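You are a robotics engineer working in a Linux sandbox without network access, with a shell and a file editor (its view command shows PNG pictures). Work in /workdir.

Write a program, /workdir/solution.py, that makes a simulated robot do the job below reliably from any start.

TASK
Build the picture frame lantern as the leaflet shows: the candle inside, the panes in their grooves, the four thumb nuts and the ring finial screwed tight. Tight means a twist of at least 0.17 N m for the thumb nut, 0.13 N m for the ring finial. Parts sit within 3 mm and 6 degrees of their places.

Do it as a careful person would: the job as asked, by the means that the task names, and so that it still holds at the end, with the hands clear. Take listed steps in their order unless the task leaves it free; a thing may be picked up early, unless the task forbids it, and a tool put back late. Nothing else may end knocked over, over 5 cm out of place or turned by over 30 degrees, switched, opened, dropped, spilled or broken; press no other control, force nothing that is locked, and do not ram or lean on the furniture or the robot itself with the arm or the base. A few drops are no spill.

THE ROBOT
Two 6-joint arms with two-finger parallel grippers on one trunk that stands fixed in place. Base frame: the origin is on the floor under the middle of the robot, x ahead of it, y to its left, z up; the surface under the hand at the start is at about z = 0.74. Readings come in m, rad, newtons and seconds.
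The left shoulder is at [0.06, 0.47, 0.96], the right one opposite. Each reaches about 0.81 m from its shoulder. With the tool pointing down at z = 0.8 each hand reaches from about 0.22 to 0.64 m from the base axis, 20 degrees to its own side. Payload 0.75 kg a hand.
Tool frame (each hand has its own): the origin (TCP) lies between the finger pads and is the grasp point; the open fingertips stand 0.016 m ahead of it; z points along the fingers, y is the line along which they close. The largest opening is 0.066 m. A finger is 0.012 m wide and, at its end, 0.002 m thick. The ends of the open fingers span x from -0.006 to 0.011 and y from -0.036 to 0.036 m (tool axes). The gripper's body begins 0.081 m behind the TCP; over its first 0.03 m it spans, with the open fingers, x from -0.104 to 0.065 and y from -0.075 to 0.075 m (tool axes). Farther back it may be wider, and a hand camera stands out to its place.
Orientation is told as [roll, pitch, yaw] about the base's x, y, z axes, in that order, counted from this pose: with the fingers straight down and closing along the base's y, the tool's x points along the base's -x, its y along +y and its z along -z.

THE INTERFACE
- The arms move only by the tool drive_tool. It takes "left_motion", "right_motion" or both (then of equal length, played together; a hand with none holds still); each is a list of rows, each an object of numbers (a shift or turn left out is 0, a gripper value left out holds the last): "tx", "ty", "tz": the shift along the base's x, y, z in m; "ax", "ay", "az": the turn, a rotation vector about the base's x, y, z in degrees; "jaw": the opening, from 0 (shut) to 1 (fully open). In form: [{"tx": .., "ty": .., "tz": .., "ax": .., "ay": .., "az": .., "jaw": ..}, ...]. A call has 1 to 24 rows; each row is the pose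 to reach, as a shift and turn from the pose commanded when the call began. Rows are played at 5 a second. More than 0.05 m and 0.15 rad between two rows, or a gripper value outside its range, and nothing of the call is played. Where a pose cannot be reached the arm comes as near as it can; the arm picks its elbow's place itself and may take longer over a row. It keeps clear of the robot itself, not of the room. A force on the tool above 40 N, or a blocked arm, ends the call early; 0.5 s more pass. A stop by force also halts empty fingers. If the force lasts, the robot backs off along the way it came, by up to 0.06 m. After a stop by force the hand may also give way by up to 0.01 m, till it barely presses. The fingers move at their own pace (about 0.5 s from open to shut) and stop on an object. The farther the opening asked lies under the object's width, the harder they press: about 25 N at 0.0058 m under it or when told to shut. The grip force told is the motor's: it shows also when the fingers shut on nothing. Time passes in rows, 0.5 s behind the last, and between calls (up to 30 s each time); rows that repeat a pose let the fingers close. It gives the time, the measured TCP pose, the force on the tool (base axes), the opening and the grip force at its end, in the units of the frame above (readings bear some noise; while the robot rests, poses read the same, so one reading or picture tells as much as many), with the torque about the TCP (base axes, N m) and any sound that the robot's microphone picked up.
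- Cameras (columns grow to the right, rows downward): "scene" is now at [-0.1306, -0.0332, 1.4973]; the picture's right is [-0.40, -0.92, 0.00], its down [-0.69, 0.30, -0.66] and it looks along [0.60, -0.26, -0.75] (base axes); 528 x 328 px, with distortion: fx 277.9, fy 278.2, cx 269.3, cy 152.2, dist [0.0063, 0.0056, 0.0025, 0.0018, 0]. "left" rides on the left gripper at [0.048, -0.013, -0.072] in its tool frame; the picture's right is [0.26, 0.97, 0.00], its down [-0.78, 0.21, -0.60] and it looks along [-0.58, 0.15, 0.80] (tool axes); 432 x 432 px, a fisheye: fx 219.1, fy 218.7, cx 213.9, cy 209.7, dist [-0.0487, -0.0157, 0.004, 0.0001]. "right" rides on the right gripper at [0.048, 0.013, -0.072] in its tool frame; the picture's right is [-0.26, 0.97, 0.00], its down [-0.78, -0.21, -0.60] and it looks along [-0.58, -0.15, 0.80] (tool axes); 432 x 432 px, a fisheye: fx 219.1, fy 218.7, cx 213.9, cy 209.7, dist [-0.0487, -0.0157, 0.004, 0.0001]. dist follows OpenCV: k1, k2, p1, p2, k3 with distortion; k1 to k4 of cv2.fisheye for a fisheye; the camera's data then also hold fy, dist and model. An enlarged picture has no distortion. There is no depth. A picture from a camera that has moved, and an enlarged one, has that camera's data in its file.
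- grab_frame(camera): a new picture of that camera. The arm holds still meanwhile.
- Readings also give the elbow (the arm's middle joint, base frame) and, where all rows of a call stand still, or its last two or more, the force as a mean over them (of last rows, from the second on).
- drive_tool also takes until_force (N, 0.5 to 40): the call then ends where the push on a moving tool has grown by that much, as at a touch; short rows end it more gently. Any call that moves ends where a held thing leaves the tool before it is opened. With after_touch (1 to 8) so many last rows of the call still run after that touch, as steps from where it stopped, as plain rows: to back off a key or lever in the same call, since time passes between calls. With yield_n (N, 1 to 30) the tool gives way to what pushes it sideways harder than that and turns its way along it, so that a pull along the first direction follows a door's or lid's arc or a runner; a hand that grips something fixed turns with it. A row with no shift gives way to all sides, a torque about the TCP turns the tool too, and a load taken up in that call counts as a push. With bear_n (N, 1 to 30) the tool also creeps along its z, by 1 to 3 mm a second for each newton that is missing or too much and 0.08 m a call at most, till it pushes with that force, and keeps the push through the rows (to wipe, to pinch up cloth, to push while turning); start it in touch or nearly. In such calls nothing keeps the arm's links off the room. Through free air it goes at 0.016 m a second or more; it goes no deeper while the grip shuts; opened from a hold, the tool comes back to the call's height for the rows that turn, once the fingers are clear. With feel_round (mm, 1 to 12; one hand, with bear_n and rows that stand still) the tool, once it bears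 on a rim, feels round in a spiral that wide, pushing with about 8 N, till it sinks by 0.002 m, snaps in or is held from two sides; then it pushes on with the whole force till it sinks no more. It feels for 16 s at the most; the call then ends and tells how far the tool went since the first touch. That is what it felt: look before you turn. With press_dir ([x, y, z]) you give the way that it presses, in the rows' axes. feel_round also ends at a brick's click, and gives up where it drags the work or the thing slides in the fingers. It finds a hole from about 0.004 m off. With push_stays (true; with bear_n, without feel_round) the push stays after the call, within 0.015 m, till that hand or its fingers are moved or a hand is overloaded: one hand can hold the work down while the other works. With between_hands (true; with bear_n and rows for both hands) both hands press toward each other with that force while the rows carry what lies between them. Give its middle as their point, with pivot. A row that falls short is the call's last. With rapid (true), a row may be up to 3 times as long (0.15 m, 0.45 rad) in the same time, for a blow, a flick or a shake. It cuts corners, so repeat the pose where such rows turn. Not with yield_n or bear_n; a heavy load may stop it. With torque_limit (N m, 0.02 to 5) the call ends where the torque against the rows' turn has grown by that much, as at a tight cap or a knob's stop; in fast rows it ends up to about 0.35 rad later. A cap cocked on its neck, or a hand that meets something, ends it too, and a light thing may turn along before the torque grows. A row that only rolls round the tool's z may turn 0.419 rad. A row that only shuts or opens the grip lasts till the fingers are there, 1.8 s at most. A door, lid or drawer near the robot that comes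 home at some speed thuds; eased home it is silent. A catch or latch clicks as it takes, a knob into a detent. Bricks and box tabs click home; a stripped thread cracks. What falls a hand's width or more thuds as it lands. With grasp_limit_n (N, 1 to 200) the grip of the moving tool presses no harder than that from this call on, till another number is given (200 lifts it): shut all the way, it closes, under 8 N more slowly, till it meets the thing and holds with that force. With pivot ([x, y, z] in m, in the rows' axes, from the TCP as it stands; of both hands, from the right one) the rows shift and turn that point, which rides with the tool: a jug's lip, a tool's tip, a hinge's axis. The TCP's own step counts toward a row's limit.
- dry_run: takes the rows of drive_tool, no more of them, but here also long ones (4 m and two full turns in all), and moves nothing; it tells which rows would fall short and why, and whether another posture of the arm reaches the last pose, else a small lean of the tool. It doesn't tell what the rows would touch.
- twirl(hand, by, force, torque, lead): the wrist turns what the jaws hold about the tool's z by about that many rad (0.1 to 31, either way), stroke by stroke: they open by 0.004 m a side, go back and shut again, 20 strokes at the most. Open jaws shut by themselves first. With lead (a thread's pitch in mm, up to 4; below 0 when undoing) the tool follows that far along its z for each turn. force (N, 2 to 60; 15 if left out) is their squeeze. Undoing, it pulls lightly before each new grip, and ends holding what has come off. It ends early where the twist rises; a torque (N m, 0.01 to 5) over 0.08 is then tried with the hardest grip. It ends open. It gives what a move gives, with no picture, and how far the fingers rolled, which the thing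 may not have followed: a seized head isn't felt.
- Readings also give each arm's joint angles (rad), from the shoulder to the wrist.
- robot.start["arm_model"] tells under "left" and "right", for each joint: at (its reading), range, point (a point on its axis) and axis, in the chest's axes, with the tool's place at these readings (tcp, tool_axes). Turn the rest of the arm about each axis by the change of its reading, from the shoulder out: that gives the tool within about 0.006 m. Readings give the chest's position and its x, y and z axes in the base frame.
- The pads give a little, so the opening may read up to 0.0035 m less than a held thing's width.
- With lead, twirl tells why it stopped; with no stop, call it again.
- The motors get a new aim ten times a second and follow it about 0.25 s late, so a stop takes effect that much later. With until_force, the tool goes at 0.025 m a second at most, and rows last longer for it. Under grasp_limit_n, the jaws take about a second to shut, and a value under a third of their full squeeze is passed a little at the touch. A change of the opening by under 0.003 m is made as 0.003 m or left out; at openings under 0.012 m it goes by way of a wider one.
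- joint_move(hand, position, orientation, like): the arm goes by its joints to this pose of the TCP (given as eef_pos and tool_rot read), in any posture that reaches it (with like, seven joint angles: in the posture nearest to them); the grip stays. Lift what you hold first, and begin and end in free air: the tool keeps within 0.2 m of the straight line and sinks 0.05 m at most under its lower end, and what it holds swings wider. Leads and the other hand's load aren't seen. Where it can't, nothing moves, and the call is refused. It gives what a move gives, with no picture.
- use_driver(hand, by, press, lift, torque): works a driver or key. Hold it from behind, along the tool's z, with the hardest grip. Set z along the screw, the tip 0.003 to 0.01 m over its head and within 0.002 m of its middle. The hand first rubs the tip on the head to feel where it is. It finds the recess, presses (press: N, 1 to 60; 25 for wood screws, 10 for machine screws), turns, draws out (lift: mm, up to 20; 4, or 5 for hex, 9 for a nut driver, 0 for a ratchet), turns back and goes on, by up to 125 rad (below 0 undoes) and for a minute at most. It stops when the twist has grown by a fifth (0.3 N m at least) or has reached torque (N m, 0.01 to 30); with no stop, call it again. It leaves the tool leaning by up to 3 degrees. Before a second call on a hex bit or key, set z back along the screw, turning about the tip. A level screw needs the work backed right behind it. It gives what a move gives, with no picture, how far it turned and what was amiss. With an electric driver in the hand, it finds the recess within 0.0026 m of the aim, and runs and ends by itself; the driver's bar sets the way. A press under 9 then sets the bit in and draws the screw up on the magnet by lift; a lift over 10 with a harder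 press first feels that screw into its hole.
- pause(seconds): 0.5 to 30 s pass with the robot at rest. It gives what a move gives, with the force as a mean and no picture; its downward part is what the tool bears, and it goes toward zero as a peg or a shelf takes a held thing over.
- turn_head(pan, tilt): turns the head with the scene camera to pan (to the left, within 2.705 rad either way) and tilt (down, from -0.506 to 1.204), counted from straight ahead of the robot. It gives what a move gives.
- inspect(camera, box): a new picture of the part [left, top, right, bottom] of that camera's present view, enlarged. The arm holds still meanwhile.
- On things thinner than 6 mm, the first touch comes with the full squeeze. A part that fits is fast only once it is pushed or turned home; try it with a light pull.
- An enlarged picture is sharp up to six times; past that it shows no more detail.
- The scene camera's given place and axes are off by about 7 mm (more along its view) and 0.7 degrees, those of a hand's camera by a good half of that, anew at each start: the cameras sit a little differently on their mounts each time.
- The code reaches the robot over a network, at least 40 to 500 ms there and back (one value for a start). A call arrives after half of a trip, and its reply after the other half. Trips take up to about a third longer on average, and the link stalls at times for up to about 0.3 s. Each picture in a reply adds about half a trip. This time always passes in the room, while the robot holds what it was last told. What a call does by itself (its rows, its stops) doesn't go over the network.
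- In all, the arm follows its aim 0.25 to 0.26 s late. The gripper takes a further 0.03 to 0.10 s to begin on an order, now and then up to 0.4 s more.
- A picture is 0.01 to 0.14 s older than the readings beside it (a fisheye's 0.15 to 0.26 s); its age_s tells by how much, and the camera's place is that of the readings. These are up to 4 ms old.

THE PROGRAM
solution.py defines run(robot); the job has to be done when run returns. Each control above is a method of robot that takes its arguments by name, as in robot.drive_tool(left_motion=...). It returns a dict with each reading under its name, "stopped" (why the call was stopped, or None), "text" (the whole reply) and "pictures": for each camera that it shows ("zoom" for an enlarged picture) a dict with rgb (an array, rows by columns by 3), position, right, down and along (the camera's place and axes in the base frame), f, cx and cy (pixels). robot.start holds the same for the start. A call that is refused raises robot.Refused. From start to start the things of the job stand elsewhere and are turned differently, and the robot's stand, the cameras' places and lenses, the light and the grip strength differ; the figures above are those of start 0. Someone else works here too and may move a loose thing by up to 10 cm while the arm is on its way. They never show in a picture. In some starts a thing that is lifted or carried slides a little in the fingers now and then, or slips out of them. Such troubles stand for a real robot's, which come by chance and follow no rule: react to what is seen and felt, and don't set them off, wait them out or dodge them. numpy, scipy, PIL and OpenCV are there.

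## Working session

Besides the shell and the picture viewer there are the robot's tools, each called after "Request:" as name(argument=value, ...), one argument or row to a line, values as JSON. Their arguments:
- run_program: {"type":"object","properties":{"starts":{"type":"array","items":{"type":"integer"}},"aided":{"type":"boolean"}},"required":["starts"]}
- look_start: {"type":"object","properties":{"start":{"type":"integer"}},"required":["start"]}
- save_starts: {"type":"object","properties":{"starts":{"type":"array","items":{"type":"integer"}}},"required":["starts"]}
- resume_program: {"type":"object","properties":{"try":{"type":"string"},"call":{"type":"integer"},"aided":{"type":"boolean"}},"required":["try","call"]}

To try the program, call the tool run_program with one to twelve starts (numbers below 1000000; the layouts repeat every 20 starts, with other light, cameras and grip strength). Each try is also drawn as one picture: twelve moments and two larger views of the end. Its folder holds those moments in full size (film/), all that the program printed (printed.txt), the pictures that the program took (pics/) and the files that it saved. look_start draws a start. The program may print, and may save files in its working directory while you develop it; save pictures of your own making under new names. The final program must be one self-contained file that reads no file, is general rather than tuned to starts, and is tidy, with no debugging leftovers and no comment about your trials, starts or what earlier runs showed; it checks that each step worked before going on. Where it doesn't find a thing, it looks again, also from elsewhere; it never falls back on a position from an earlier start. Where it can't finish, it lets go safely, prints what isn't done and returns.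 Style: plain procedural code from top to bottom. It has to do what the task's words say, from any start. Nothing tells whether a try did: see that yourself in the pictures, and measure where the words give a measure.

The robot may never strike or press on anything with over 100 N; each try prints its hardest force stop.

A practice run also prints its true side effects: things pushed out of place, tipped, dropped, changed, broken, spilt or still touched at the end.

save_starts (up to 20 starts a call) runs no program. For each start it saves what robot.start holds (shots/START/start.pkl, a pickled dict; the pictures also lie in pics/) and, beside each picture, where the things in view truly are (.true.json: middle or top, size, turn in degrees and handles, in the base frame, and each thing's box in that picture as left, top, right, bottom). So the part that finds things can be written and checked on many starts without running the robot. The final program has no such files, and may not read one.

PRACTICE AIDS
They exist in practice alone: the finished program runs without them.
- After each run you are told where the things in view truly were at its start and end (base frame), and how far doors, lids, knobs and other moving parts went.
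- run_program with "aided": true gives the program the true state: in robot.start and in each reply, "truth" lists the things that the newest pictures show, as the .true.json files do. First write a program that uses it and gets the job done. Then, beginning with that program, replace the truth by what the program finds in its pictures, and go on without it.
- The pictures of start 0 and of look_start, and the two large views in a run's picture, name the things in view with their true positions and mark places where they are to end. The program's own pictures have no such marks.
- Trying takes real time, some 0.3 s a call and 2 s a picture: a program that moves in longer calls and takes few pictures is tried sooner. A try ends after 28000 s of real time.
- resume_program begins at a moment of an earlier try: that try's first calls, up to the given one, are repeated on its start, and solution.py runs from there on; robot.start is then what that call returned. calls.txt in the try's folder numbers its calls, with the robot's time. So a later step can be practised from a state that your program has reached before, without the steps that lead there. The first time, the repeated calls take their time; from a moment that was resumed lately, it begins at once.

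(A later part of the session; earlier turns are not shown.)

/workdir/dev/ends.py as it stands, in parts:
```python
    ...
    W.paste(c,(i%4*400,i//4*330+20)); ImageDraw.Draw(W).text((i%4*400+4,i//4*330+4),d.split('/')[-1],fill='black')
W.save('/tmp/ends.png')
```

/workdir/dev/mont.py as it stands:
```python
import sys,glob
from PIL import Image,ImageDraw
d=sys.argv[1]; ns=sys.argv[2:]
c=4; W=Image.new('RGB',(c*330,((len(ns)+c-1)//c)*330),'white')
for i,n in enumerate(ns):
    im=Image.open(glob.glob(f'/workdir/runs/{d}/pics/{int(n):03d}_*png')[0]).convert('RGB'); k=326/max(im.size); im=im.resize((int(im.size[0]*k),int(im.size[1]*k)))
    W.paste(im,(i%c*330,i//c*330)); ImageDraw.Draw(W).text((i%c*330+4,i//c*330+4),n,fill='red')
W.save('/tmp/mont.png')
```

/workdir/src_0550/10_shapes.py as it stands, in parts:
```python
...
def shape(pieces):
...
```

Request:
run_program(
  starts=[121,122,123,124,125,126,127,128,129,130],
)

```text
start 121: the program ran to its end; ended at 1794 s after 1088 calls; force stops 0; side effects: none; picture: runs/059_start121/film.png
truly, at the start (base frame, m): candle cup middle [0.353, 0.108, 0.759], turned -90.0 degrees; beaded ring middle [0.383, 0.008, 0.761], turned -90.0 degrees; unlit candle middle [0.353, 0.188, 0.776], turned -90.0 degrees; grooved post middle [0.368, -0.297, 0.804], turned -90.0 degrees; framed pane middle [0.488, -0.316, 0.8], turned 0.0 degrees; grooved post middle [0.368, -0.357, 0.804], turned -90.0 degrees; framed pane middle [0.488, -0.371, 0.8], turned 0.0 degrees; grooved post middle [0.368, -0.417, 0.804], turned -90.0 degrees; framed pane middle [0.488, -0.426, 0.8], turned 0.0 degrees; grooved post middle [0.368, -0.477, 0.804], turned -90.0 degrees; framed pane middle [0.488, -0.481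, 0.8], turned 0.0 degrees; lantern crown plate middle [0.478, 0.158, 0.762], turned -90.0 degrees; lantern roof middle [0.498, 0.008, 0.781], turned -90.0 degrees; round hood middle [0.288, 0.008, 0.752], turned -90.0 degrees; thumb nut middle [0.283, -0.297, 0.754], turned -90.0 degrees; thumb nut middle [0.283, -0.357, 0.754], turned -90.0 degrees
truly, at the end (base frame, m): candle cup middle [0.422, -0.166, 0.771], turned -95.0 degrees; beaded ring middle [0.422, -0.166, 0.769], turned -107.0 degrees; unlit candle middle [0.422, -0.165, 0.792], turned -94.0 degrees; framed pane middle [0.472, -0.171, 0.818], turned -96.0 degrees; grooved post middle [0.467, -0.221, 0.816], turned -95.0 degrees; grooved post middle [0.378, -0.111, 0.816], turned -97.0 degrees; framed pane middle [0.417, -0.216, 0.818], turned -6.0 degrees; grooved post middle [0.368, -0.21, 0.816], turned -96.0 degrees; framed pane middle [0.373, -0.16, 0.818], turned -96.0 degrees; lantern crown plate middle [0.423, -0.165, 0.878], turned -96.0 degrees; lantern roof middle [0.423, -0.165, 0.91], turned -97.0 degrees; round hood middle [0.423, -0.165, 0.93], turned -97.0 degrees; thumb nut middle [0.477, -0.121, 0.89], turned 89.0 degrees; thumb nut middle [0.467, -0.221, 0.89], turned 83.0 degrees; thumb nut middle [0.378, -0.111, 0.89], turned 100.0 degrees; thumb nut middle [0.367, -0.21, 0.89], turned 92.0 degrees
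Trying again: the crown plate is not in the hand
The lantern is built.

start 122: the program ran to its end; ended at 1650 s after 1038 calls; force stops 0; side effects: none; picture: runs/059_start122/film.png
truly, at the start (base frame, m): candle cup middle [0.353, 0.108, 0.759], turned -90.0 degrees; beaded ring middle [0.383, 0.008, 0.761], turned -90.0 degrees; unlit candle middle [0.353, 0.188, 0.776], turned -90.0 degrees; grooved post middle [0.368, -0.297, 0.804], turned -90.0 degrees; framed pane middle [0.488, -0.316, 0.8], turned 0.0 degrees; grooved post middle [0.368, -0.357, 0.804], turned -90.0 degrees; framed pane middle [0.488, -0.371, 0.8], turned 0.0 degrees; grooved post middle [0.368, -0.417, 0.804], turned -90.0 degrees; framed pane middle [0.488, -0.426, 0.8], turned 0.0 degrees; grooved post middle [0.368, -0.477, 0.804], turned -90.0 degrees; framed pane middle [0.488, -0.481, 0.8], turned 0.0 degrees; lantern crown plate middle [0.478, 0.158, 0.762], turned -90.0 degrees; lantern roof middle [0.498, 0.008, 0.781], turned -90.0 degrees; round hood middle [0.288, 0.008, 0.752], turned -90.0 degrees; thumb nut middle [0.283, -0.297, 0.754], turned -90.0 degrees; thumb nut middle [0.283, -0.357, 0.754], turned -90.0 degrees
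truly, at the end (base frame, m): candle cup middle [0.42, -0.163, 0.771], turned -93.0 degrees; beaded ring middle [0.421, -0.161, 0.769], turned -127.0 degrees; unlit candle middle [0.42, -0.162, 0.792], turned -93.0 degrees; grooved post middle [0.473, -0.116, 0.816], turned -94.0 degrees; framed pane middle [0.47, -0.167, 0.818], turned 87.0 degrees; grooved post middle [0.467, -0.216, 0.816], turned -94.0 degrees; framed pane middle [0.423, -0.113, 0.818], turned -4.0 degrees; grooved post middle [0.373, -0.11, 0.816], turned -93.0 degrees; framed pane middle [0.418, -0.213, 0.818], turned -4.0 degrees; grooved post middle [0.367, -0.21, 0.816], turned -93.0 degrees; framed pane middle [0.37, -0.16, 0.818], turned -94.0 degrees; lantern crown plate middle [0.42, -0.163, 0.878], turned -93.0 degrees; lantern roof middle [0.42, -0.163, 0.91], turned -95.0 degrees; round hood middle [0.42, -0.162, 0.93], turned -96.0 degrees; thumb nut middle [0.473, -0.116, 0.89], turned 92.0 degrees; thumb nut middle [0.467, -0.216, 0.89], turned 82.0 degrees
The lantern is built.

start 123: the program ran to its end; ended at 2092 s after 1137 calls; force stops 0; side effects: none; picture: runs/059_start123/film.png
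truly, at the start (base frame, m): candle cup middle [0.353, 0.108, 0.759], turned -90.0 degrees; beaded ring middle [0.383, 0.008, 0.761], turned -90.0 degrees; unlit candle middle [0.353, 0.188, 0.776], turned -90.0 degrees; grooved post middle [0.368, -0.297, 0.804], turned -90.0 degrees; framed pane middle [0.488, -0.316, 0.8], turned 0.0 degrees; grooved post middle [0.368, -0.357, 0.804], turned -90.0 degrees; framed pane middle [0.488, -0.371, 0.8], turned 0.0 degrees; grooved post middle [0.368, -0.417, 0.804], turned -90.0 degrees; framed pane middle [0.488, -0.426, 0.8], turned 0.0 degrees; grooved post middle [0.368, -0.477, 0.804], turned -90.0 degrees; framed pane middle [0.488, -0.481, 0.8], turned 0.0 degrees; lantern crown plate middle [0.478, 0.158, 0.762], turned -90.0 degrees; lantern roof middle [0.498, 0.008, 0.781], turned -90.0 degrees; round hood middle [0.288, 0.008, 0.752], turned -90.0 degrees; thumb nut middle [0.283, -0.297, 0.754], turned -90.0 degrees; thumb nut middle [0.283, -0.357, 0.754], turned -90.0 degrees
truly, at the end (base frame, m): candle cup middle [0.432, -0.175, 0.771], turned -84.0 degrees; beaded ring middle [0.431, -0.176, 0.769], turned -130.0 degrees; unlit candle middle [0.432, -0.175, 0.792], turned -95.0 degrees; grooved post middle [0.486, -0.132, 0.816], turned -96.0 degrees; framed pane middle [0.481, -0.181, 0.818], turned 84.0 degrees; grooved post middle [0.475, -0.231, 0.816], turned -96.0 degrees; framed pane middle [0.437, -0.126, 0.818], turned -7.0 degrees; grooved post middle [0.387, -0.12, 0.816], turned -96.0 degrees; framed pane middle [0.425, -0.226, 0.818], turned -7.0 degrees; grooved post middle [0.375, -0.22, 0.816], turned -97.0 degrees; framed pane middle [0.381, -0.17, 0.818], turned -97.0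 degrees; lantern crown plate middle [0.431, -0.175, 0.878], turned -97.0 degrees; lantern roof middle [0.431, -0.176, 0.91], turned 172.0 degrees; round hood middle [0.431, -0.175, 0.93], turned -98.0 degrees; thumb nut middle [0.486, -0.131, 0.89], turned 97.0 degrees; thumb nut middle [0.475, -0.231, 0.89], turned 90.0 degrees
Trying again: the candle cup is not where it was
The lantern is built.

start 124: the program ran to its end; ended at 1895 s after 1129 calls; force stops 0; side effects: none; picture: runs/059_start124/film.png
truly, at the start (base frame, m): candle cup middle [0.353, 0.108, 0.759], turned -90.0 degrees; beaded ring middle [0.383, 0.008, 0.761], turned -90.0 degrees; unlit candle middle [0.353, 0.188, 0.776], turned -90.0 degrees; grooved post middle [0.368, -0.297, 0.804], turned -90.0 degrees; framed pane middle [0.488, -0.316, 0.8], turned 0.0 degrees; grooved post middle [0.368, -0.357, 0.804], turned -90.0 degrees; framed pane middle [0.488, -0.371, 0.8], turned 0.0 degrees; grooved post middle [0.368, -0.417, 0.804], turned -90.0 degrees; framed pane middle [0.488, -0.426, 0.8], turned 0.0 degrees; grooved post middle [0.368, -0.477, 0.804], turned -90.0 degrees; framed pane middle [0.488, -0.481, 0.8], turned 0.0 degrees; lantern crown plate middle [0.478, 0.158, 0.762], turned -90.0 degrees; lantern roof middle [0.498, 0.008, 0.781], turned -90.0 degrees; round hood middle [0.288, 0.008, 0.752], turned -90.0 degrees; thumb nut middle [0.283, -0.297, 0.754], turned -90.0 degrees; thumb nut middle [0.283, -0.357, 0.754], turned -90.0 degrees
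truly, at the end (base frame, m): candle cup middle [0.438, -0.166, 0.771], turned -100.0 degrees; beaded ring middle [0.439, -0.166, 0.769], turned -104.0 degrees; unlit candle middle [0.438, -0.167, 0.792], turned -92.0 degrees; grooved post middle [0.491, -0.118, 0.816], turned -93.0 degrees; framed pane middle [0.489, -0.168, 0.818], turned 87.0 degrees; grooved post middle [0.486, -0.218, 0.816], turned -94.0 degrees; framed pane middle [0.441, -0.116, 0.818], turned -3.0 degrees; grooved post middle [0.391, -0.113, 0.816], turned -92.0 degrees; framed pane middle [0.436, -0.215, 0.818], turned -3.0 degrees; grooved post middle [0.386, -0.213, 0.816], turned -93.0 degrees; framed pane middle [0.389, -0.162, 0.818], turned 87.0 degrees; lantern crown plate middle [0.439, -0.165, 0.878], turned -93.0 degrees; lantern roof middle [0.439, -0.166, 0.91], turned -93.0 degrees; round hood middle [0.439, -0.166, 0.93], turned -92.0 degrees; thumb nut middle [0.491, -0.118, 0.89], turned 96.0 degrees; thumb nut middle [0.486, -0.218, 0.89], turned 88.0 degrees
Trying again: the candle cup is not where it was
The lantern is built.

start 125: the program ran to its end; ended at 1975 s after 1225 calls; force stops 0; side effects: none; picture: runs/059_start125/film.png
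truly, at the start (base frame, m): candle cup middle [0.353, 0.108, 0.759], turned -90.0 degrees; beaded ring middle [0.383, 0.008, 0.761], turned -90.0 degrees; unlit candle middle [0.353, 0.188, 0.776], turned -90.0 degrees; grooved post middle [0.368, -0.297, 0.804], turned -90.0 degrees; framed pane middle [0.488, -0.316, 0.8], turned 0.0 degrees; grooved post middle [0.368, -0.357, 0.804], turned -90.0 degrees; framed pane middle [0.488, -0.371, 0.8], turned 0.0 degrees; grooved post middle [0.368, -0.417, 0.804], turned -90.0 degrees; framed pane middle [0.488, -0.426, 0.8], turned 0.0 degrees; grooved post middle [0.368, -0.477, 0.804], turned -90.0 degrees; framed pane middle [0.488, -0.481, 0.8], turned 0.0 degrees; lantern crown plate middle [0.478, 0.158, 0.762], turned -90.0 degrees; lantern roof middle [0.498, 0.008, 0.781], turned -90.0 degrees; round hood middle [0.288, 0.008, 0.752], turned -90.0 degrees; thumb nut middle [0.283, -0.297, 0.754], turned -90.0 degrees; thumb nut middle [0.283, -0.357, 0.754], turned -90.0 degrees
truly, at the end (base frame, m): candle cup middle [0.42, -0.165, 0.771], turned -95.0 degrees; beaded ring middle [0.421, -0.165, 0.769], turned -104.0 degrees; unlit candle middle [0.42, -0.165, 0.792], turned -86.0 degrees; grooved post middle [0.473, -0.118, 0.816], turned -93.0 degrees; framed pane middle [0.47, -0.167, 0.818], turned -93.0 degrees; grooved post middle [0.468, -0.218, 0.816], turned -92.0 degrees; framed pane middle [0.423, -0.116, 0.818], turned -3.0 degrees; grooved post middle [0.373, -0.113, 0.816], turned -93.0 degrees; framed pane middle [0.418, -0.216, 0.818], turned -3.0 degrees; grooved post middle [0.368, -0.213, 0.816], turned -93.0 degrees; framed pane middle [0.37, -0.163, 0.818], turned -93.0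 degrees; lantern crown plate middle [0.42, -0.165, 0.878], turned -93.0 degrees; lantern roof middle [0.42, -0.165, 0.91], turned -94.0 degrees; round hood middle [0.421, -0.165, 0.93], turned -94.0 degrees; thumb nut middle [0.473, -0.118, 0.89], turned 94.0 degrees; thumb nut middle [0.468, -0.218, 0.89], turned 93.0 degrees
Trying again: the crown plate is not in the hand
Trying again: the crown plate is not seated
The lantern is built.

start 126: the program ran to its end; ended at 1884 s after 1127 calls; force stops 0; side effects: none; picture: runs/059_start126/film.png
truly, at the start (base frame, m): candle cup middle [0.353, 0.108, 0.759], turned -90.0 degrees; beaded ring middle [0.383, 0.008, 0.761], turned -90.0 degrees; unlit candle middle [0.353, 0.188, 0.776], turned -90.0 degrees; grooved post middle [0.368, -0.297, 0.804], turned -90.0 degrees; framed pane middle [0.488, -0.316, 0.8], turned 0.0 degrees; grooved post middle [0.368, -0.357, 0.804], turned -90.0 degrees; framed pane middle [0.488, -0.371, 0.8], turned 0.0 degrees; grooved post middle [0.368, -0.417, 0.804], turned -90.0 degrees; framed pane middle [0.488, -0.426, 0.8], turned 0.0 degrees; grooved post middle [0.368, -0.477, 0.804], turned -90.0 degrees; framed pane middle [0.488, -0.481, 0.8], turned 0.0 degrees; lantern crown plate middle [0.478, 0.158, 0.762], turned -90.0 degrees; lantern roof middle [0.498, 0.008, 0.781], turned -90.0 degrees; round hood middle [0.288, 0.008, 0.752], turned -90.0 degrees; thumb nut middle [0.283, -0.297, 0.754], turned -90.0 degrees; thumb nut middle [0.283, -0.357, 0.754], turned -90.0 degrees
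truly, at the end (base frame, m): candle cup middle [0.427, -0.165, 0.771], turned -96.0 degrees; beaded ring middle [0.427, -0.164, 0.769], turned -130.0 degrees; unlit candle middle [0.427, -0.165, 0.792], turned -96.0 degrees; grooved post middle [0.482, -0.12, 0.816], turned -96.0 degrees; framed pane middle [0.477, -0.17, 0.818], turned 84.0 degrees; grooved post middle [0.471, -0.22, 0.816], turned -96.0 degrees; framed pane middle [0.433, -0.116, 0.818], turned -6.0 degrees; grooved post middle [0.382, -0.11, 0.816], turned -97.0 degrees; framed pane middle [0.422, -0.214, 0.818], turned -6.0 degrees; grooved post middle [0.371, -0.209, 0.816], turned -97.0 degrees; framed pane middle [0.377, -0.159, 0.818], turned 84.0 degrees; lantern crown plate middle [0.426, -0.164, 0.878], turned -96.0 degrees; lantern roof middle [0.426, -0.164, 0.91], turned -97.0 degrees; round hood middle [0.427, -0.164, 0.93], turned -98.0 degrees; thumb nut middle [0.482, -0.121, 0.89], turned 93.0 degrees; thumb nut middle [0.471, -0.22, 0.89], turned 84.0 degrees
The lantern is built.

start 127: the program ran to its end; ended at 1656 s after 1078 calls; force stops 0; side effects: none; picture: runs/059_start127/film.png
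truly, at the start (base frame, m): candle cup middle [0.353, 0.108, 0.759], turned -90.0 degrees; beaded ring middle [0.383, 0.008, 0.761], turned -90.0 degrees; unlit candle middle [0.353, 0.188, 0.776], turned -90.0 degrees; grooved post middle [0.368, -0.297, 0.804], turned -90.0 degrees; framed pane middle [0.488, -0.316, 0.8], turned 0.0 degrees; grooved post middle [0.368, -0.357, 0.804], turned -90.0 degrees; framed pane middle [0.488, -0.371, 0.8], turned 0.0 degrees; grooved post middle [0.368, -0.417, 0.804], turned -90.0 degrees; framed pane middle [0.488, -0.426, 0.8], turned 0.0 degrees; grooved post middle [0.368, -0.477, 0.804], turned -90.0 degrees; framed pane middle [0.488, -0.481, 0.8], turned 0.0 degrees; lantern crown plate middle [0.478, 0.158, 0.762], turned -90.0 degrees; lantern roof middle [0.498, 0.008, 0.781], turned -90.0 degrees; round hood middle [0.288, 0.008, 0.752], turned -90.0 degrees; thumb nut middle [0.283, -0.297, 0.754], turned -90.0 degrees; thumb nut middle [0.283, -0.357, 0.754], turned -90.0 degrees
truly, at the end (base frame, m): candle cup middle [0.428, -0.17, 0.771], turned -93.0 degrees; beaded ring middle [0.428, -0.169, 0.769], turned -149.0 degrees; unlit candle middle [0.428, -0.169, 0.792], turned -94.0 degrees; grooved post middle [0.48, -0.123, 0.816], turned -93.0 degrees; framed pane middle [0.478, -0.173, 0.818], turned 87.0 degrees; grooved post middle [0.475, -0.223, 0.816], turned -93.0 degrees; framed pane middle [0.431, -0.121, 0.818], turned -3.0 degrees; grooved post middle [0.38, -0.118, 0.816], turned -94.0 degrees; framed pane middle [0.426, -0.22, 0.818], turned -3.0 degrees; grooved post middle [0.375, -0.218, 0.816], turned -93.0 degrees; framed pane middle [0.377, -0.168, 0.818], turned 87.0 degrees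; lantern crown plate middle [0.427, -0.17, 0.878], turned -93.0 degrees; lantern roof middle [0.427, -0.17, 0.91], turned -94.0 degrees; round hood middle [0.428, -0.17, 0.93], turned -90.0 degrees; thumb nut middle [0.48, -0.123, 0.89], turned 96.0 degrees; thumb nut middle [0.475, -0.223, 0.89], turned 85.0 degrees
The lantern is built.

start 128: the program ran to its end; ended at 1804 s after 1059 calls; force stops 0; side effects: none; picture: runs/059_start128/film.png
truly, at the start (base frame, m): candle cup middle [0.353, 0.108, 0.759], turned -90.0 degrees; beaded ring middle [0.383, 0.008, 0.761], turned -90.0 degrees; unlit candle middle [0.353, 0.188, 0.776], turned -90.0 degrees; grooved post middle [0.368, -0.297, 0.804], turned -90.0 degrees; framed pane middle [0.488, -0.316, 0.8], turned 0.0 degrees; grooved post middle [0.368, -0.357, 0.804], turned -90.0 degrees; framed pane middle [0.488, -0.371, 0.8], turned 0.0 degrees; grooved post middle [0.368, -0.417, 0.804], turned -90.0 degrees; framed pane middle [0.488, -0.426, 0.8], turned 0.0 degrees; grooved post middle [0.368, -0.477, 0.804], turned -90.0 degrees; framed pane middle [0.488, -0.481, 0.8], turned 0.0 degrees; lantern crown plate middle [0.478, 0.158, 0.762], turned -90.0 degrees; lantern roof middle [0.498, 0.008, 0.781], turned -90.0 degrees; round hood middle [0.288, 0.008, 0.752], turned -90.0 degrees; thumb nut middle [0.283, -0.297, 0.754], turned -90.0 degrees; thumb nut middle [0.283, -0.357, 0.754], turned -90.0 degrees
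truly, at the end (base frame, m): candle cup middle [0.416, -0.175, 0.771], turned -95.0 degrees; beaded ring middle [0.415, -0.175, 0.769], turned -153.0 degrees; unlit candle middle [0.416, -0.175, 0.792], turned -95.0 degrees; grooved post middle [0.47, -0.13, 0.816], turned -94.0 degrees; framed pane middle [0.465, -0.18, 0.818], turned 85.0 degrees; grooved post middle [0.461, -0.23, 0.816], turned -95.0 degrees; framed pane middle [0.42, -0.125, 0.818], turned -5.0 degrees; grooved post middle [0.371, -0.121, 0.816], turned -94.0 degrees; framed pane middle [0.412, -0.226, 0.818], turned -5.0 degrees; grooved post middle [0.362, -0.221, 0.816], turned -95.0 degrees; framed pane middle [0.367, -0.171, 0.818], turned -95.0 degrees; lantern crown plate middle [0.416, -0.175, 0.878], turned -95.0 degrees; lantern roof middle [0.416, -0.176, 0.91], turned -96.0 degrees; round hood middle [0.417, -0.176, 0.93], turned -96.0 degrees; thumb nut middle [0.47, -0.13, 0.89], turned 87.0 degrees; thumb nut middle [0.461, -0.23, 0.89], turned 78.0 degrees
The lantern is built.

start 129: the program ran to its end; ended at 1953 s after 1316 calls; force stops 0; side effects: none; picture: runs/059_start129/film.png
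truly, at the start (base frame, m): candle cup middle [0.353, 0.108, 0.759], turned -90.0 degrees; beaded ring middle [0.383, 0.008, 0.761], turned -90.0 degrees; unlit candle middle [0.353, 0.188, 0.776], turned -90.0 degrees; grooved post middle [0.368, -0.297, 0.804], turned -90.0 degrees; framed pane middle [0.488, -0.316, 0.8], turned 0.0 degrees; grooved post middle [0.368, -0.357, 0.804], turned -90.0 degrees; framed pane middle [0.488, -0.371, 0.8], turned 0.0 degrees; grooved post middle [0.368, -0.417, 0.804], turned -90.0 degrees; framed pane middle [0.488, -0.426, 0.8], turned 0.0 degrees; grooved post middle [0.368, -0.477, 0.804], turned -90.0 degrees; framed pane middle [0.488, -0.481, 0.8], turned 0.0 degrees; lantern crown plate middle [0.478, 0.158, 0.762], turned -90.0 degrees; lantern roof middle [0.498, 0.008, 0.781], turned -90.0 degrees; round hood middle [0.288, 0.008, 0.752], turned -90.0 degrees; thumb nut middle [0.283, -0.297, 0.754], turned -90.0 degrees; thumb nut middle [0.283, -0.357, 0.754], turned -90.0 degrees
truly, at the end (base frame, m): candle cup middle [0.442, -0.16, 0.771], turned -96.0 degrees; beaded ring middle [0.442, -0.16, 0.769], turned -130.0 degrees; unlit candle middle [0.442, -0.16, 0.792], turned -103.0 degrees; grooved post middle [0.498, -0.117, 0.816], turned -96.0 degrees; framed pane middle [0.492, -0.166, 0.818], turned 83.0 degrees; grooved post middle [0.486, -0.216, 0.816], turned -97.0 degrees; grooved post middle [0.398, -0.105, 0.816], turned -96.0 degrees; framed pane middle [0.437, -0.21, 0.818], turned -6.0 degrees; grooved post middle [0.388, -0.205, 0.816], turned -97.0 degrees; framed pane middle [0.393, -0.155, 0.818], turned 84.0 degrees; lantern crown plate middle [0.443, -0.16, 0.878], turned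 174.0 degrees; lantern roof middle [0.443, -0.16, 0.91], turned -98.0 degrees; round hood middle [0.443, -0.16, 0.93], turned -97.0 degrees; thumb nut middle [0.498, -0.116, 0.89], turned 91.0 degrees; thumb nut middle [0.487, -0.216, 0.89], turned 84.0 degrees; thumb nut middle [0.398, -0.105, 0.89], turned 100.0 degrees
Trying again: the crown plate is not in the hand
Trying again: the thumb nut does not go in
Trying again: the thumb nut is not where it was
The lantern is built.

start 130: the program ran to its end; ended at 162 s after 68 calls; force stops 0; side effects: none; picture: runs/059_start130/film.png
truly, at the start (base frame, m): candle cup middle [0.353, 0.108, 0.759], turned -90.0 degrees; beaded ring middle [0.383, 0.008, 0.761], turned -90.0 degrees; unlit candle middle [0.353, 0.188, 0.776], turned -90.0 degrees; grooved post middle [0.368, -0.297, 0.804], turned -90.0 degrees; framed pane middle [0.488, -0.316, 0.8], turned 0.0 degrees; grooved post middle [0.368, -0.357, 0.804], turned -90.0 degrees; framed pane middle [0.488, -0.371, 0.8], turned 0.0 degrees; grooved post middle [0.368, -0.417, 0.804], turned -90.0 degrees; framed pane middle [0.488, -0.426, 0.8], turned 0.0 degrees; grooved post middle [0.368, -0.477, 0.804], turned -90.0 degrees; framed pane middle [0.488, -0.481, 0.8], turned 0.0 degrees; lantern crown plate middle [0.478, 0.158, 0.762], turned -90.0 degrees; lantern roof middle [0.498, 0.008, 0.781], turned -90.0 degrees; round hood middle [0.288, 0.008, 0.752], turned -90.0 degrees; thumb nut middle [0.283, -0.297, 0.754], turned -90.0 degrees; thumb nut middle [0.283, -0.357, 0.754], turned -90.0 degrees
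truly, at the end (base frame, m): candle cup middle [0.353, 0.108, 0.759], turned -90.0 degrees; beaded ring middle [0.383, 0.008, 0.761], turned -90.0 degrees; unlit candle middle [0.353, 0.188, 0.776], turned -90.0 degrees; grooved post middle [0.368, -0.297, 0.804], turned -90.0 degrees; framed pane middle [0.488, -0.316, 0.8], turned 0.0 degrees; grooved post middle [0.368, -0.357, 0.804], turned -90.0 degrees; framed pane middle [0.488, -0.371, 0.8], turned 0.0 degrees; grooved post middle [0.368, -0.417, 0.804], turned -90.0 degrees; framed pane middle [0.488, -0.426, 0.8], turned 0.0 degrees; grooved post middle [0.368, -0.477, 0.804], turned -90.0 degrees; framed pane middle [0.488, -0.481, 0.8], turned 0.0 degrees; lantern crown plate middle [0.478, 0.158, 0.762], turned -90.0 degrees; lantern roof middle [0.498, 0.008, 0.781], turned -90.0 degrees; round hood middle [0.288, 0.008, 0.752], turned -90.0 degrees; thumb nut middle [0.283, -0.297, 0.754], turned -90.0 degrees; thumb nut middle [0.283, -0.357, 0.754], turned -90.0 degrees
Stopped, as the right camera does not make out the mat. Not done: candle cup, beaded ring, candle, post, post, post, post, pane, pane, pane, pane, crown plate, thumb nut, thumb nut, thumb nut, thumb nut, roof, hood, ring finial
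```

```bash
cd /workdir; python3 - <<'E'
import glob,cv2,numpy as np
ims=[]
for s in range(121,130):
    f=sorted(glob.glob(f'runs/059_start{s}/pics/*.png'),key=lambda p:int(p.split('/')[-1].split('_')[0]))
    a=cv2.imread(f[-1]); e=cv2.imread(sorted(glob.glob(f'runs/059_start{s}/film/*'))[-1])
    h,w=e.shape[:2]
    e=e[int(h*.25):int(h*.7),int(w*.25):int(w*.75)]
    a=cv2.resize(a,(300,int(300*a.shape[0]/a.shape[1]))); a=cv2.copyMakeBorder(a,0,max(0,200-a.shape[0]),0,0,0)[:200]
    e=cv2.resize(e,(330,200),interpolation=cv2.INTER_CUBIC)
    t=np.concatenate([e,a],1); cv2.putText(t,str(s),(4,20),0,0.7,(0,0,255),2); ims.append(t)
ims.append(np.zeros_like(ims[0]))
cv2.imwrite('/tmp/ends.png',np.concatenate([np.concatenate(ims[i:i+2],1) for i in range(0,10,2)],0))
E
ls runs/059_start130/pics/*.png | sed 's/.*\///' | tr '\n' ' '; python3 dev/mont.py 059_start130 $(ls runs/059_start130/pics/*.png | sed 's/.*\///' | awk -F_ '{printf "%d\n", $1}' | sort -n | tail -12 | tr '\n' ' '); cat src/20_vision.py | sed -n 1,135p
```

```text
000_left.png 000_right.png 000_scene.png 009_scene.png 011_scene.png 012_zoom.png 013_zoom.png 014_zoom.png 015_zoom.png 016_zoom.png 017_zoom.png 018_zoom.png 019_zoom.png 020_zoom.png 023_left.png 024_zoom.png 027_zoom.png 031_zoom.png 035_zoom.png 039_zoom.png 043_zoom.png 046_zoom.png 049_zoom.png 055_right.png 056_zoom.png 060_zoom.png 064_zoom.png 067_zoom.png 070_zoom.png 075_zoom.png 077_zoom.png 
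# ---------------------------------------------------------------- pictures

GRID = 0.02


def make_view(picture):
    left, _, right = np.linalg.svd(np.stack([picture["right"], picture["down"], picture["along"]], 1))
    pose = frame(left @ right, picture["position"])
    return SimpleNamespace(
        rgb=np.asarray(picture["rgb"], np.float32), pose=pose, told=pose, slopes=None, seen=None,
        focal=np.array([picture["f"], picture.get("fy", picture["f"])]),
        centre=np.array([picture["cx"], picture["cy"]]),
        fisheye=picture["dist"] if picture.get("model") == "fisheye" else None)


def project(view, points):
    local = (np.asarray(points) - view.pose[:3, 3]) @ view.pose[:3, :3]
    if view.fisheye is None:
        scale = 1 / np.maximum(local[..., 2], 1e-4)
    else:
        off_axis = norm(local[..., :2]) + 1e-12
        angle = np.arctan2(off_axis, local[..., 2])
        scale = angle * np.polyval([*view.fisheye[::-1], 1], angle ** 2) / off_axis
    return view.centre + view.focal * local[..., :2] * scale[..., None]


def rays(view, pixels):
    """Directions of the pixels of an undistorted picture, in the camera's axes."""
    flat = (pixels - view.centre) / view.focal
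    return unit(np.concatenate([flat, np.ones_like(flat[..., :1])], -1))


def in_picture(view, pixels, border=4):
    return ((pixels > border) & (pixels < np.array(view.rgb.shape[1::-1]) - 1 - border)).all(-1)


def pick_pixels(image, pixels):
    flat = pixels.reshape(-1, 2).astype(np.float32)
    padded = np.r_[flat, np.zeros((256 - len(flat) % 256, 2), np.float32)].reshape(-1, 256, 2)
    values = cv2.remap(image, padded, None, cv2.INTER_LINEAR, borderMode=cv2.BORDER_REPLICATE)
    return values.reshape(-1, *image.shape[2:])[:len(flat)].reshape(pixels.shape[:-1] + image.shape[2:])


def is_blue(rgb):
    return (rgb[..., 2] > 1.12 * rgb[..., 0] + 5) & (rgb[..., 2] > 60)


def grid_points(view, blur):
    """Points on the mat's lines: their rays, and the normals of the planes that hold the lines."""
    light = np.log(view.rgb @ np.float32([0.6, 0.4, 0]) + 10)
    gx, gy, xx, xy, yy = (ndimage.gaussian_filter(light, blur, order=order)
                          for order in ((0, 1), (1, 0), (0, 2), (1, 1), (2, 0)))
    mean, half = (xx + yy) / 2, np.hypot((xx - yy) / 2, xy)
    angle = 0.5 * np.arctan2(2 * xy, xx - yy) + np.pi / 2
    across = np.stack([np.cos(angle), np.sin(angle)], -1)
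    crest = across * ((gx * across[..., 0] + gy * across[..., 1]) / np.maximum(half - mean, 1e-9))[..., None]
    smooth = cv2.GaussianBlur(view.rgb, (0, 0), 1.0)
    level = np.exp(ndimage.gaussian_filter(light, 3))
    grain = np.percentile(np.r_[(half * level)[is_blue(smooth)], 0], 25) / level
    ridge = (half - mean > np.maximum(0.012 / blur ** 2, 9 * grain)) & (abs(mean + half) < 0.35 * (half - mean))
    ridge &= (abs(crest) < 0.5).all(-1)
    pixels, across = np.argwhere(ridge)[:, ::-1] + crest[ridge], across[ridge]
    one, other = (pick_pixels(smooth, pixels + across * side * 3.5 * blur) for side in (1, -1))
    keep = is_blue(one) & is_blue(other) & in_picture(view, pixels)
    keep &= abs(np.log((one[:, 0] + 10) / (other[:, 0] + 10))) < 0.15
    pixels, across = pixels[keep], across[keep]
    sight = rays(view, pixels)
    return sight, unit(np.cross(sight, rays(view, pixels + across[:, ::-1] * [1, -1])))


def lock_on_grid(sight, planes, pose):
    """A first camera pose in the grid's frame, from the lines' directions and their spacing."""
    rotation, position = pose[:3, :3], pose[:3, 3].copy()
    for scale in (0.2, 0.15, 0.1, 0.06, 0.04, 0.03, 0.03):
        normals = planes @ rotation.T
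        line = np.eye(3)[abs(normals[:, :2]).argmin(1)]
        miss, slope = (normals * line).sum(1), np.cross(normals, line)
        weighted = slope.T / (1 + (miss / scale) ** 2) ** 2
        rotation = turn(-np.linalg.solve(weighted @ slope + 1e-3 * np.eye(3), weighted @ miss)) @ rotation
    down = sight @ rotation.T
    heights = position[2] + np.arange(-0.03, 0.03, 0.0005)
    runs = [(down[:, axis] / -down[:, 2])[line[:, axis] == 0] for axis in (0, 1)]
    waves = np.stack([np.exp(2j * np.pi / GRID * np.outer(heights, run[::2])).sum(1) for run in runs], 1)
    best = abs(waves).sum(1).argmax()
    position[:2] += wrap(-np.angle(waves[best]) * GRID / (2 * np.pi) - position[:2], GRID)
    position[2] = heights[best]
    return frame(rotation, position)


def fit_grid(sight, planes, focal, guess, rough):
    """The camera pose that the mat's grid gives, the one nearest to guess, or None."""
    start = inverse(S.grid) @ guess
    steep = (sight @ start[:3, :3].T)[:, 2] < -0.25
    sight, planes = sight[steep], planes[steep]
    if len(sight) < 300:
        return None
    pose = lock_on_grid(sight, planes, start) if rough else start
    lie = abs(planes @ pose[:3, :3].T)[:, :2]
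    straight = lie.min(1) < 0.12
    sight, axis = sight[straight], lie.argmax(1)[straight]
    rows = np.arange(len(axis))
    if min(axis.sum(), len(axis) - axis.sum()) < 100:
        return None
    for scale in (12, 8, 6, 4, 3, 2, 1.5, 1, 1, 1):
        down = sight @ pose[:3, :3].T
        reach = down * (pose[2, 3] / -down[:, 2])[:, None]
        place = (pose[:3, 3] + reach)[rows, axis]
        line = np.round(place / GRID).astype(int)
        miss = place - line * GRID - S.misprint[axis, line % 200]
        slope = np.eye(3)[axis]
        slope[:, 2] = -down[rows, axis] / down[:, 2]
        noise = np.hypot(0.5 * norm(reach) * norm(slope) / focal, 0.15 * MM)
        slope = np.c_[slope, np.cross(reach, slope)]
        weighted = slope.T / (1 + (miss / noise / scale) ** 2) ** 2 / noise ** 2
        certainty = weighted @ slope + np.eye(6)
        pose = nudge(pose, -np.linalg.solve(certainty, weighted @ miss))
        pose[:2, 3] = start[:2, 3] + wrap(pose[:2, 3] - start[:2, 3], GRID)
    good = abs(miss) < 2 * noise
    if good.mean() < 0.7:
        return None
    axes = np.kron(np.eye(2), S.grid[:3, :3])
    return SimpleNamespace(pose=S.grid @ pose, certainty=axes @ certainty @ axes.T / 10,
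                           axis=axis[good], line=line[good] % 200, miss=miss[good])


def edge_slopes(view):
    """The picture without the mat's lines, and its colour gradients."""
    if view.slopes is None:
        width = 2 * int(1.0 * MM * view.focal[0] / (view.pose[2, 3] - S.grid[2, 3]) + 2) + 1
        opened = cv2.morphologyEx(view.rgb, cv2.MORPH_OPEN, np.ones((width, width), np.uint8))
        printed = is_blue(opened) & (view.rgb[..., 2] > 0.97 * view.rgb[..., 0])
        view.plain = cv2.GaussianBlur(np.where(printed[..., None], opened, view.rgb), (0, 0), 0.8)
        view.slopes = [cv2.Scharr(view.plain, -1, *order, scale=1 / 32) for order in ((1, 0), (0, 1))]
    return view.slopes
```

View /tmp/ends.png

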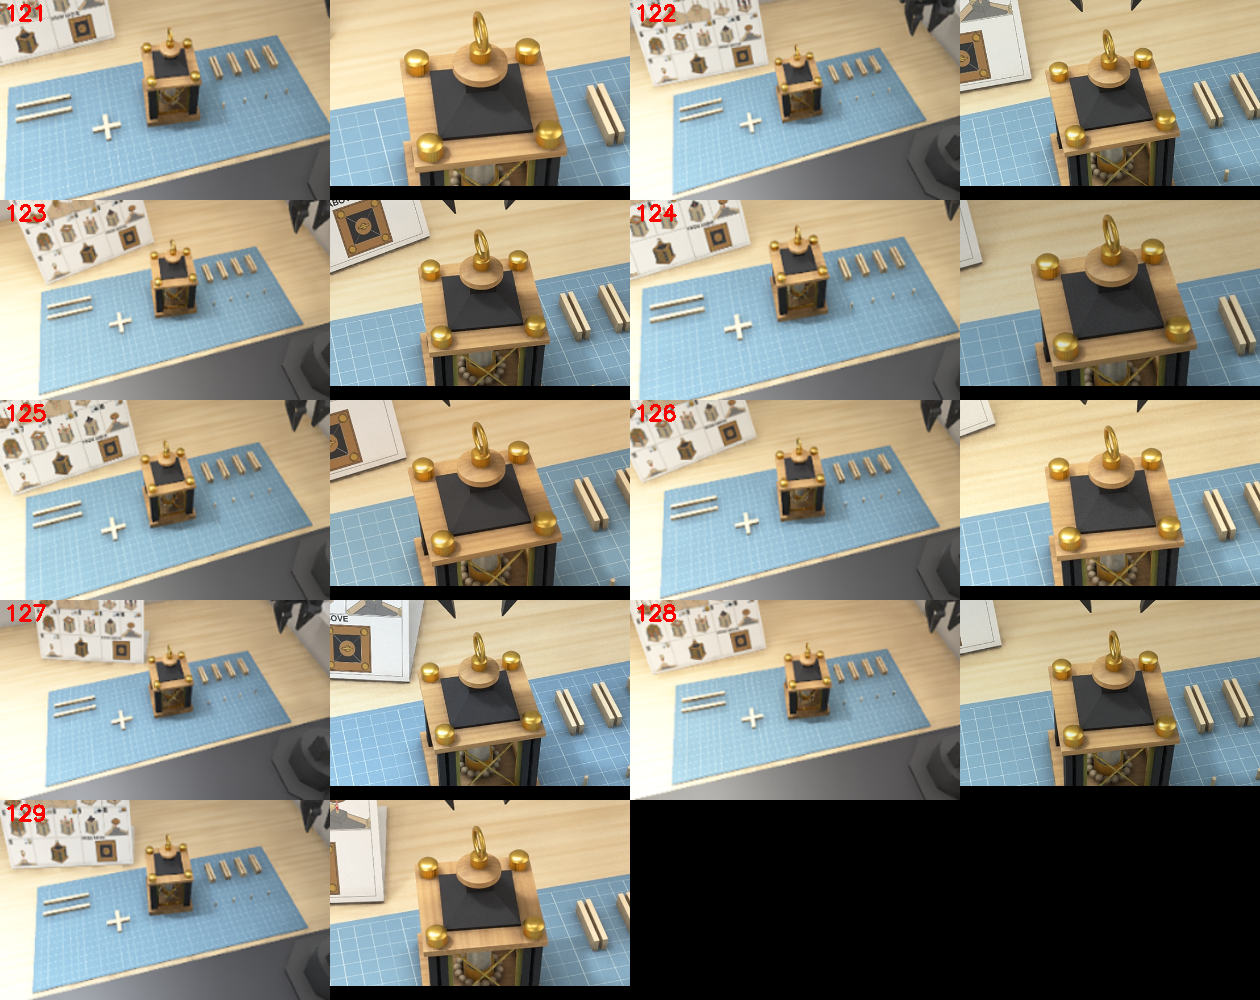

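View /tmp/mont.png

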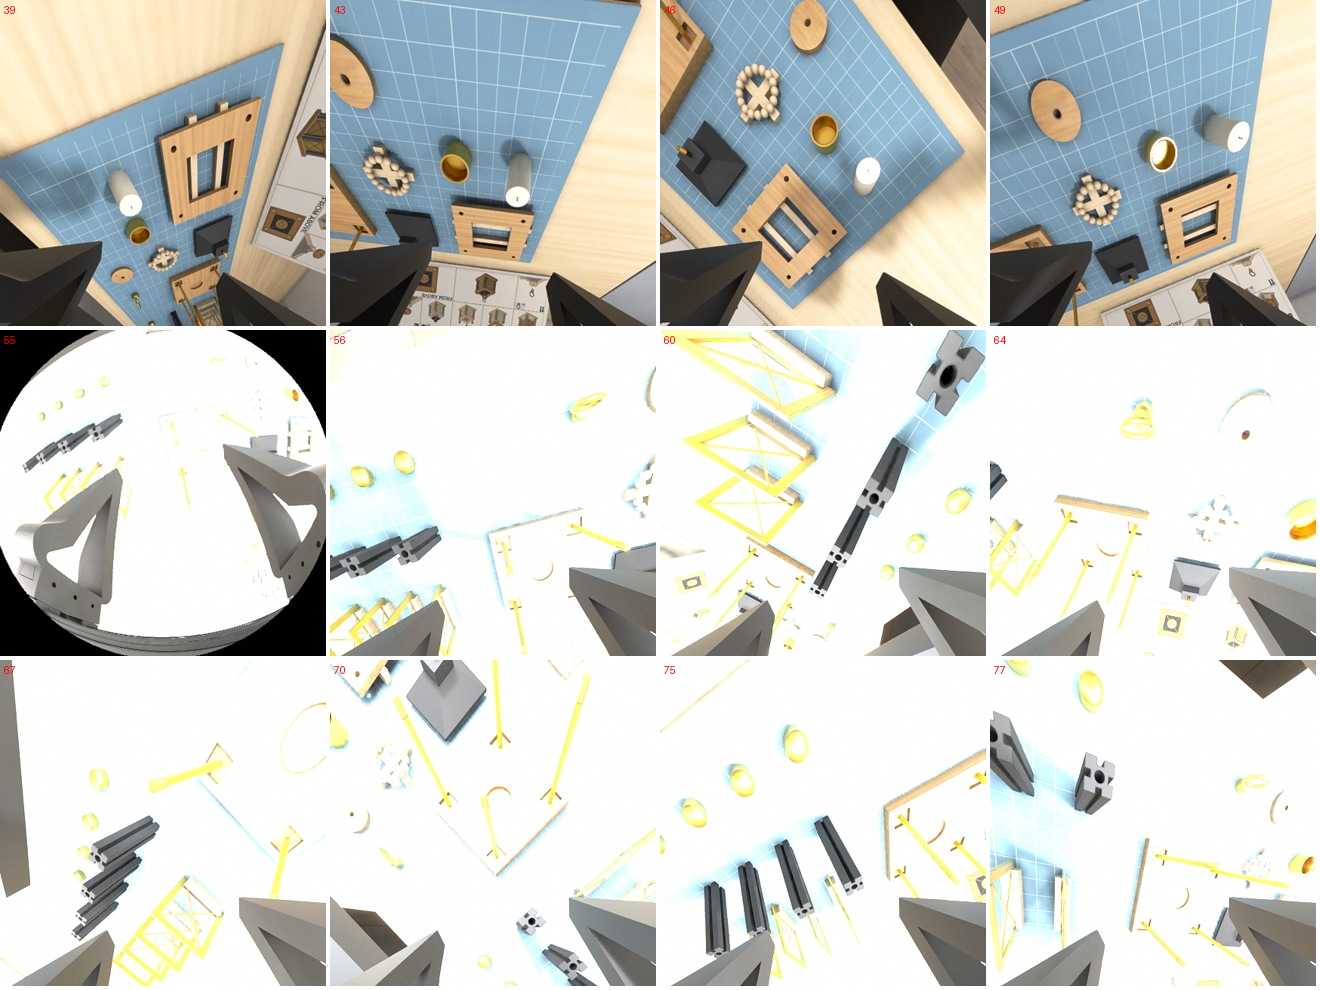

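```bash
cd /workdir; python3 - <<'E'
import glob,cv2,numpy as np
rows=[]
for d in sorted(glob.glob('runs/0[3-5]*')):
    out=[]
    for cam in ('left','right'):
        f=sorted(glob.glob(f'{d}/pics/*_{cam}.png'),key=lambda p:int(p.split('/')[-1].split('_')[0]))
        if len(f)<2: break
        a,b=cv2.imread(f[0]),cv2.imread(f[1])
        out+= [np.median(a[100:330,100:330]), (a[100:330,100:330].min(-1)>250).mean(), np.median(b[30:230,110:320]), (b[30:230,110:320].min(-1)>250).mean()]
    if len(out)==8: rows.append((d,np.round(out,2)))
print(len(rows))
for d,o in sorted(rows,key=lambda r:-max(r[1][2],r[1][6]))[:8]: print(d,o.tolist())
print()
for d,o in sorted(rows,key=lambda r:min(r[1][0],r[1][4]))[:8]: print(d,o.tolist())
ims=[cv2.resize(cv2.imread(f),(400,400)) for f in ('runs/059_start130/pics/000_right.png','runs/059_start130/pics/000_left.png','runs/059_start130/pics/000_scene.png')]
cv2.imwrite('/tmp/s.png',np.concatenate(ims,1))
E
cat runs/059_start130/pics/000_right.json; echo; cat runs/059_start130/pics/055_right.json
```

```text
48
runs/059_start130 [174.0, 0.0, 155.0, 0.0, 255.0, 0.77, 255.0, 0.83]
runs/053_start107 [183.0, 0.0, 213.0, 0.16, 186.0, 0.0, 205.0, 0.01]
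runs/059_start129 [173.0, 0.0, 210.0, 0.13, 174.0, 0.0, 195.0, 0.0]
runs/052_start98 [166.0, 0.0, 177.0, 0.0, 193.0, 0.0, 209.0, 0.0]
runs/053_start103 [155.0, 0.0, 161.0, 0.0, 203.0, 0.02, 209.0, 0.0]
runs/055_start113 [184.0, 0.01, 209.0, 0.11, 188.0, 0.0, 196.0, 0.0]
runs/051_start89 [151.0, 0.0, 208.0, 0.02, 169.0, 0.0, 190.0, 0.0]
runs/055_start115 [177.0, 0.0, 175.0, 0.01, 196.0, 0.0, 206.0, 0.0]

runs/059_start125 [145.0, 0.0, 175.0, 0.01, 181.0, 0.0, 191.0, 0.0]
runs/059_start128 [145.0, 0.0, 166.0, 0.0, 153.0, 0.0, 167.0, 0.0]
runs/059_start121 [171.0, 0.0, 183.0, 0.0, 148.0, 0.0, 157.0, 0.0]
runs/051_start89 [151.0, 0.0, 208.0, 0.02, 169.0, 0.0, 190.0, 0.0]
runs/053_start103 [155.0, 0.0, 161.0, 0.0, 203.0, 0.02, 209.0, 0.0]
runs/052_start97 [156.0, 0.0, 185.0, 0.0, 182.0, 0.0, 165.0, 0.0]
runs/053_start106 [183.0, 0.0, 165.0, 0.0, 156.0, 0.0, 177.0, 0.0]
runs/053_start104 [158.0, 0.0, 160.0, 0.0, 171.0, 0.0, 180.0, 0.0]
{"position": [0.2786, -0.3534, 1.1078], "right": [0.2541, 0.9671, -0.0084], "down": [0.7845, -0.201, 0.5867], "along": [0.5657, -0.1557, -0.8098], "f": 219.1, "cx": 213.9, "cy": 209.7, "fy": 218.7, "dist": [-0.0487, -0.0157, 0.004, 0.0001], "model": "fisheye", "age_s": 0.165}
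{"position": [0.3383, -0.1894, 1.0625], "right": [0.2504, 0.9682, -0.0044], "down": [0.7804, -0.1991, 0.5928], "along": [0.573, -0.1518, -0.8053], "f": 219.1, "cx": 213.9, "cy": 209.7, "fy": 218.7, "dist": [-0.0487, -0.0157, 0.004, 0.0001], "model": "fisheye", "age_s": 0.174}
```

View /tmp/s.png

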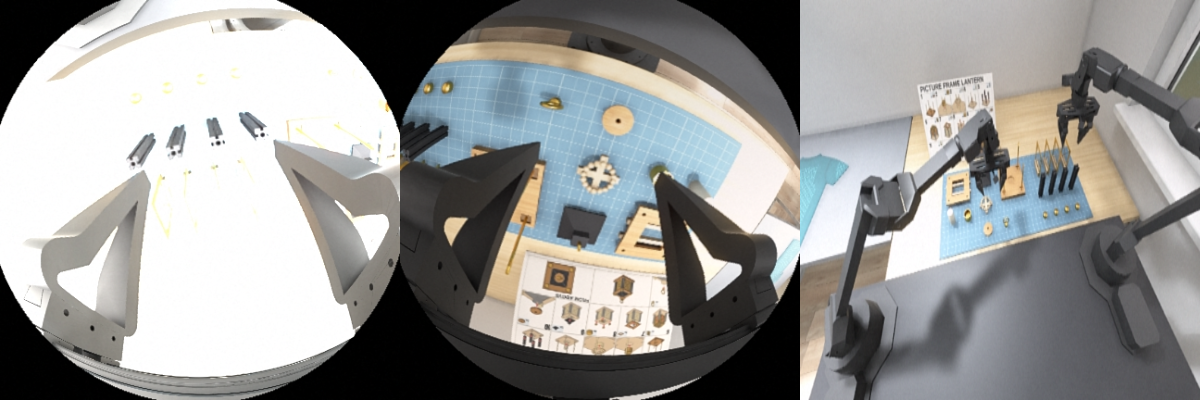

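```bash
cd /workdir; cmp solution.py dev/final_0550.py && echo same; wc -l solution.py; python3 -m py_compile solution.py && echo compiles; grep -nE "open\(|np\.load|pickle|imwrite|imread|truth|\.save\(" solution.py | head; ls | head -60
```

```text
same
2459 solution.py
compiles
__pycache__
dev
pics
runs
shots
solution.py
src
src_0010
src_0140
src_0350
src_0550
src_1125
src_1950
src_old_0031
src_old_0500
start0
```

```bash
cd /workdir; ls runs | tail -14; for d in $(ls -d runs/059* ); do echo "== $d"; ls $d | head -20 | tr '\n' ' '; echo; done; for f in $(find runs -path '*059*' -name printed.txt | sort); do echo "== $f"; tail -12 $f; done
```

```text
057_start93
057_start94
057_start95
058_start96
059_start121
059_start122
059_start123
059_start124
059_start125
059_start126
059_start127
059_start128
059_start129
059_start130
== runs/059_start121
calls.txt film film.png pics printed.txt solution.py 
== runs/059_start122
calls.txt film film.png pics printed.txt solution.py 
== runs/059_start123
calls.txt film film.png pics printed.txt solution.py 
== runs/059_start124
calls.txt film film.png pics printed.txt solution.py 
== runs/059_start125
calls.txt film film.png pics printed.txt solution.py 
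== runs/059_start126
calls.txt film film.png pics printed.txt solution.py 
== runs/059_start127
calls.txt film film.png pics printed.txt solution.py 
== runs/059_start128
calls.txt film film.png pics printed.txt solution.py 
== runs/059_start129
calls.txt film film.png pics printed.txt solution.py 
== runs/059_start130
calls.txt film film.png pics printed.txt solution.py 
== runs/059_start121/printed.txt
Trying again: the crown plate is not in the hand
The lantern is built.
== runs/059_start122/printed.txt
The lantern is built.
== runs/059_start123/printed.txt
Trying again: the candle cup is not where it was
The lantern is built.
== runs/059_start124/printed.txt
Trying again: the candle cup is not where it was
The lantern is built.
== runs/059_start125/printed.txt
Trying again: the crown plate is not in the hand
Trying again: the crown plate is not seated
The lantern is built.
== runs/059_start126/printed.txt
The lantern is built.
== runs/059_start127/printed.txt
The lantern is built.
== runs/059_start128/printed.txt
The lantern is built.
== runs/059_start129/printed.txt
Trying again: the crown plate is not in the hand
Trying again: the thumb nut does not go in
Trying again: the thumb nut is not where it was
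The lantern is built.
== runs/059_start130/printed.txt
Stopped, as the right camera does not make out the mat. Not done: candle cup, beaded ring, candle, post, post, post, post, pane, pane, pane, pane, crown plate, thumb nut, thumb nut, thumb nut, thumb nut, roof, hood, ring finial
```

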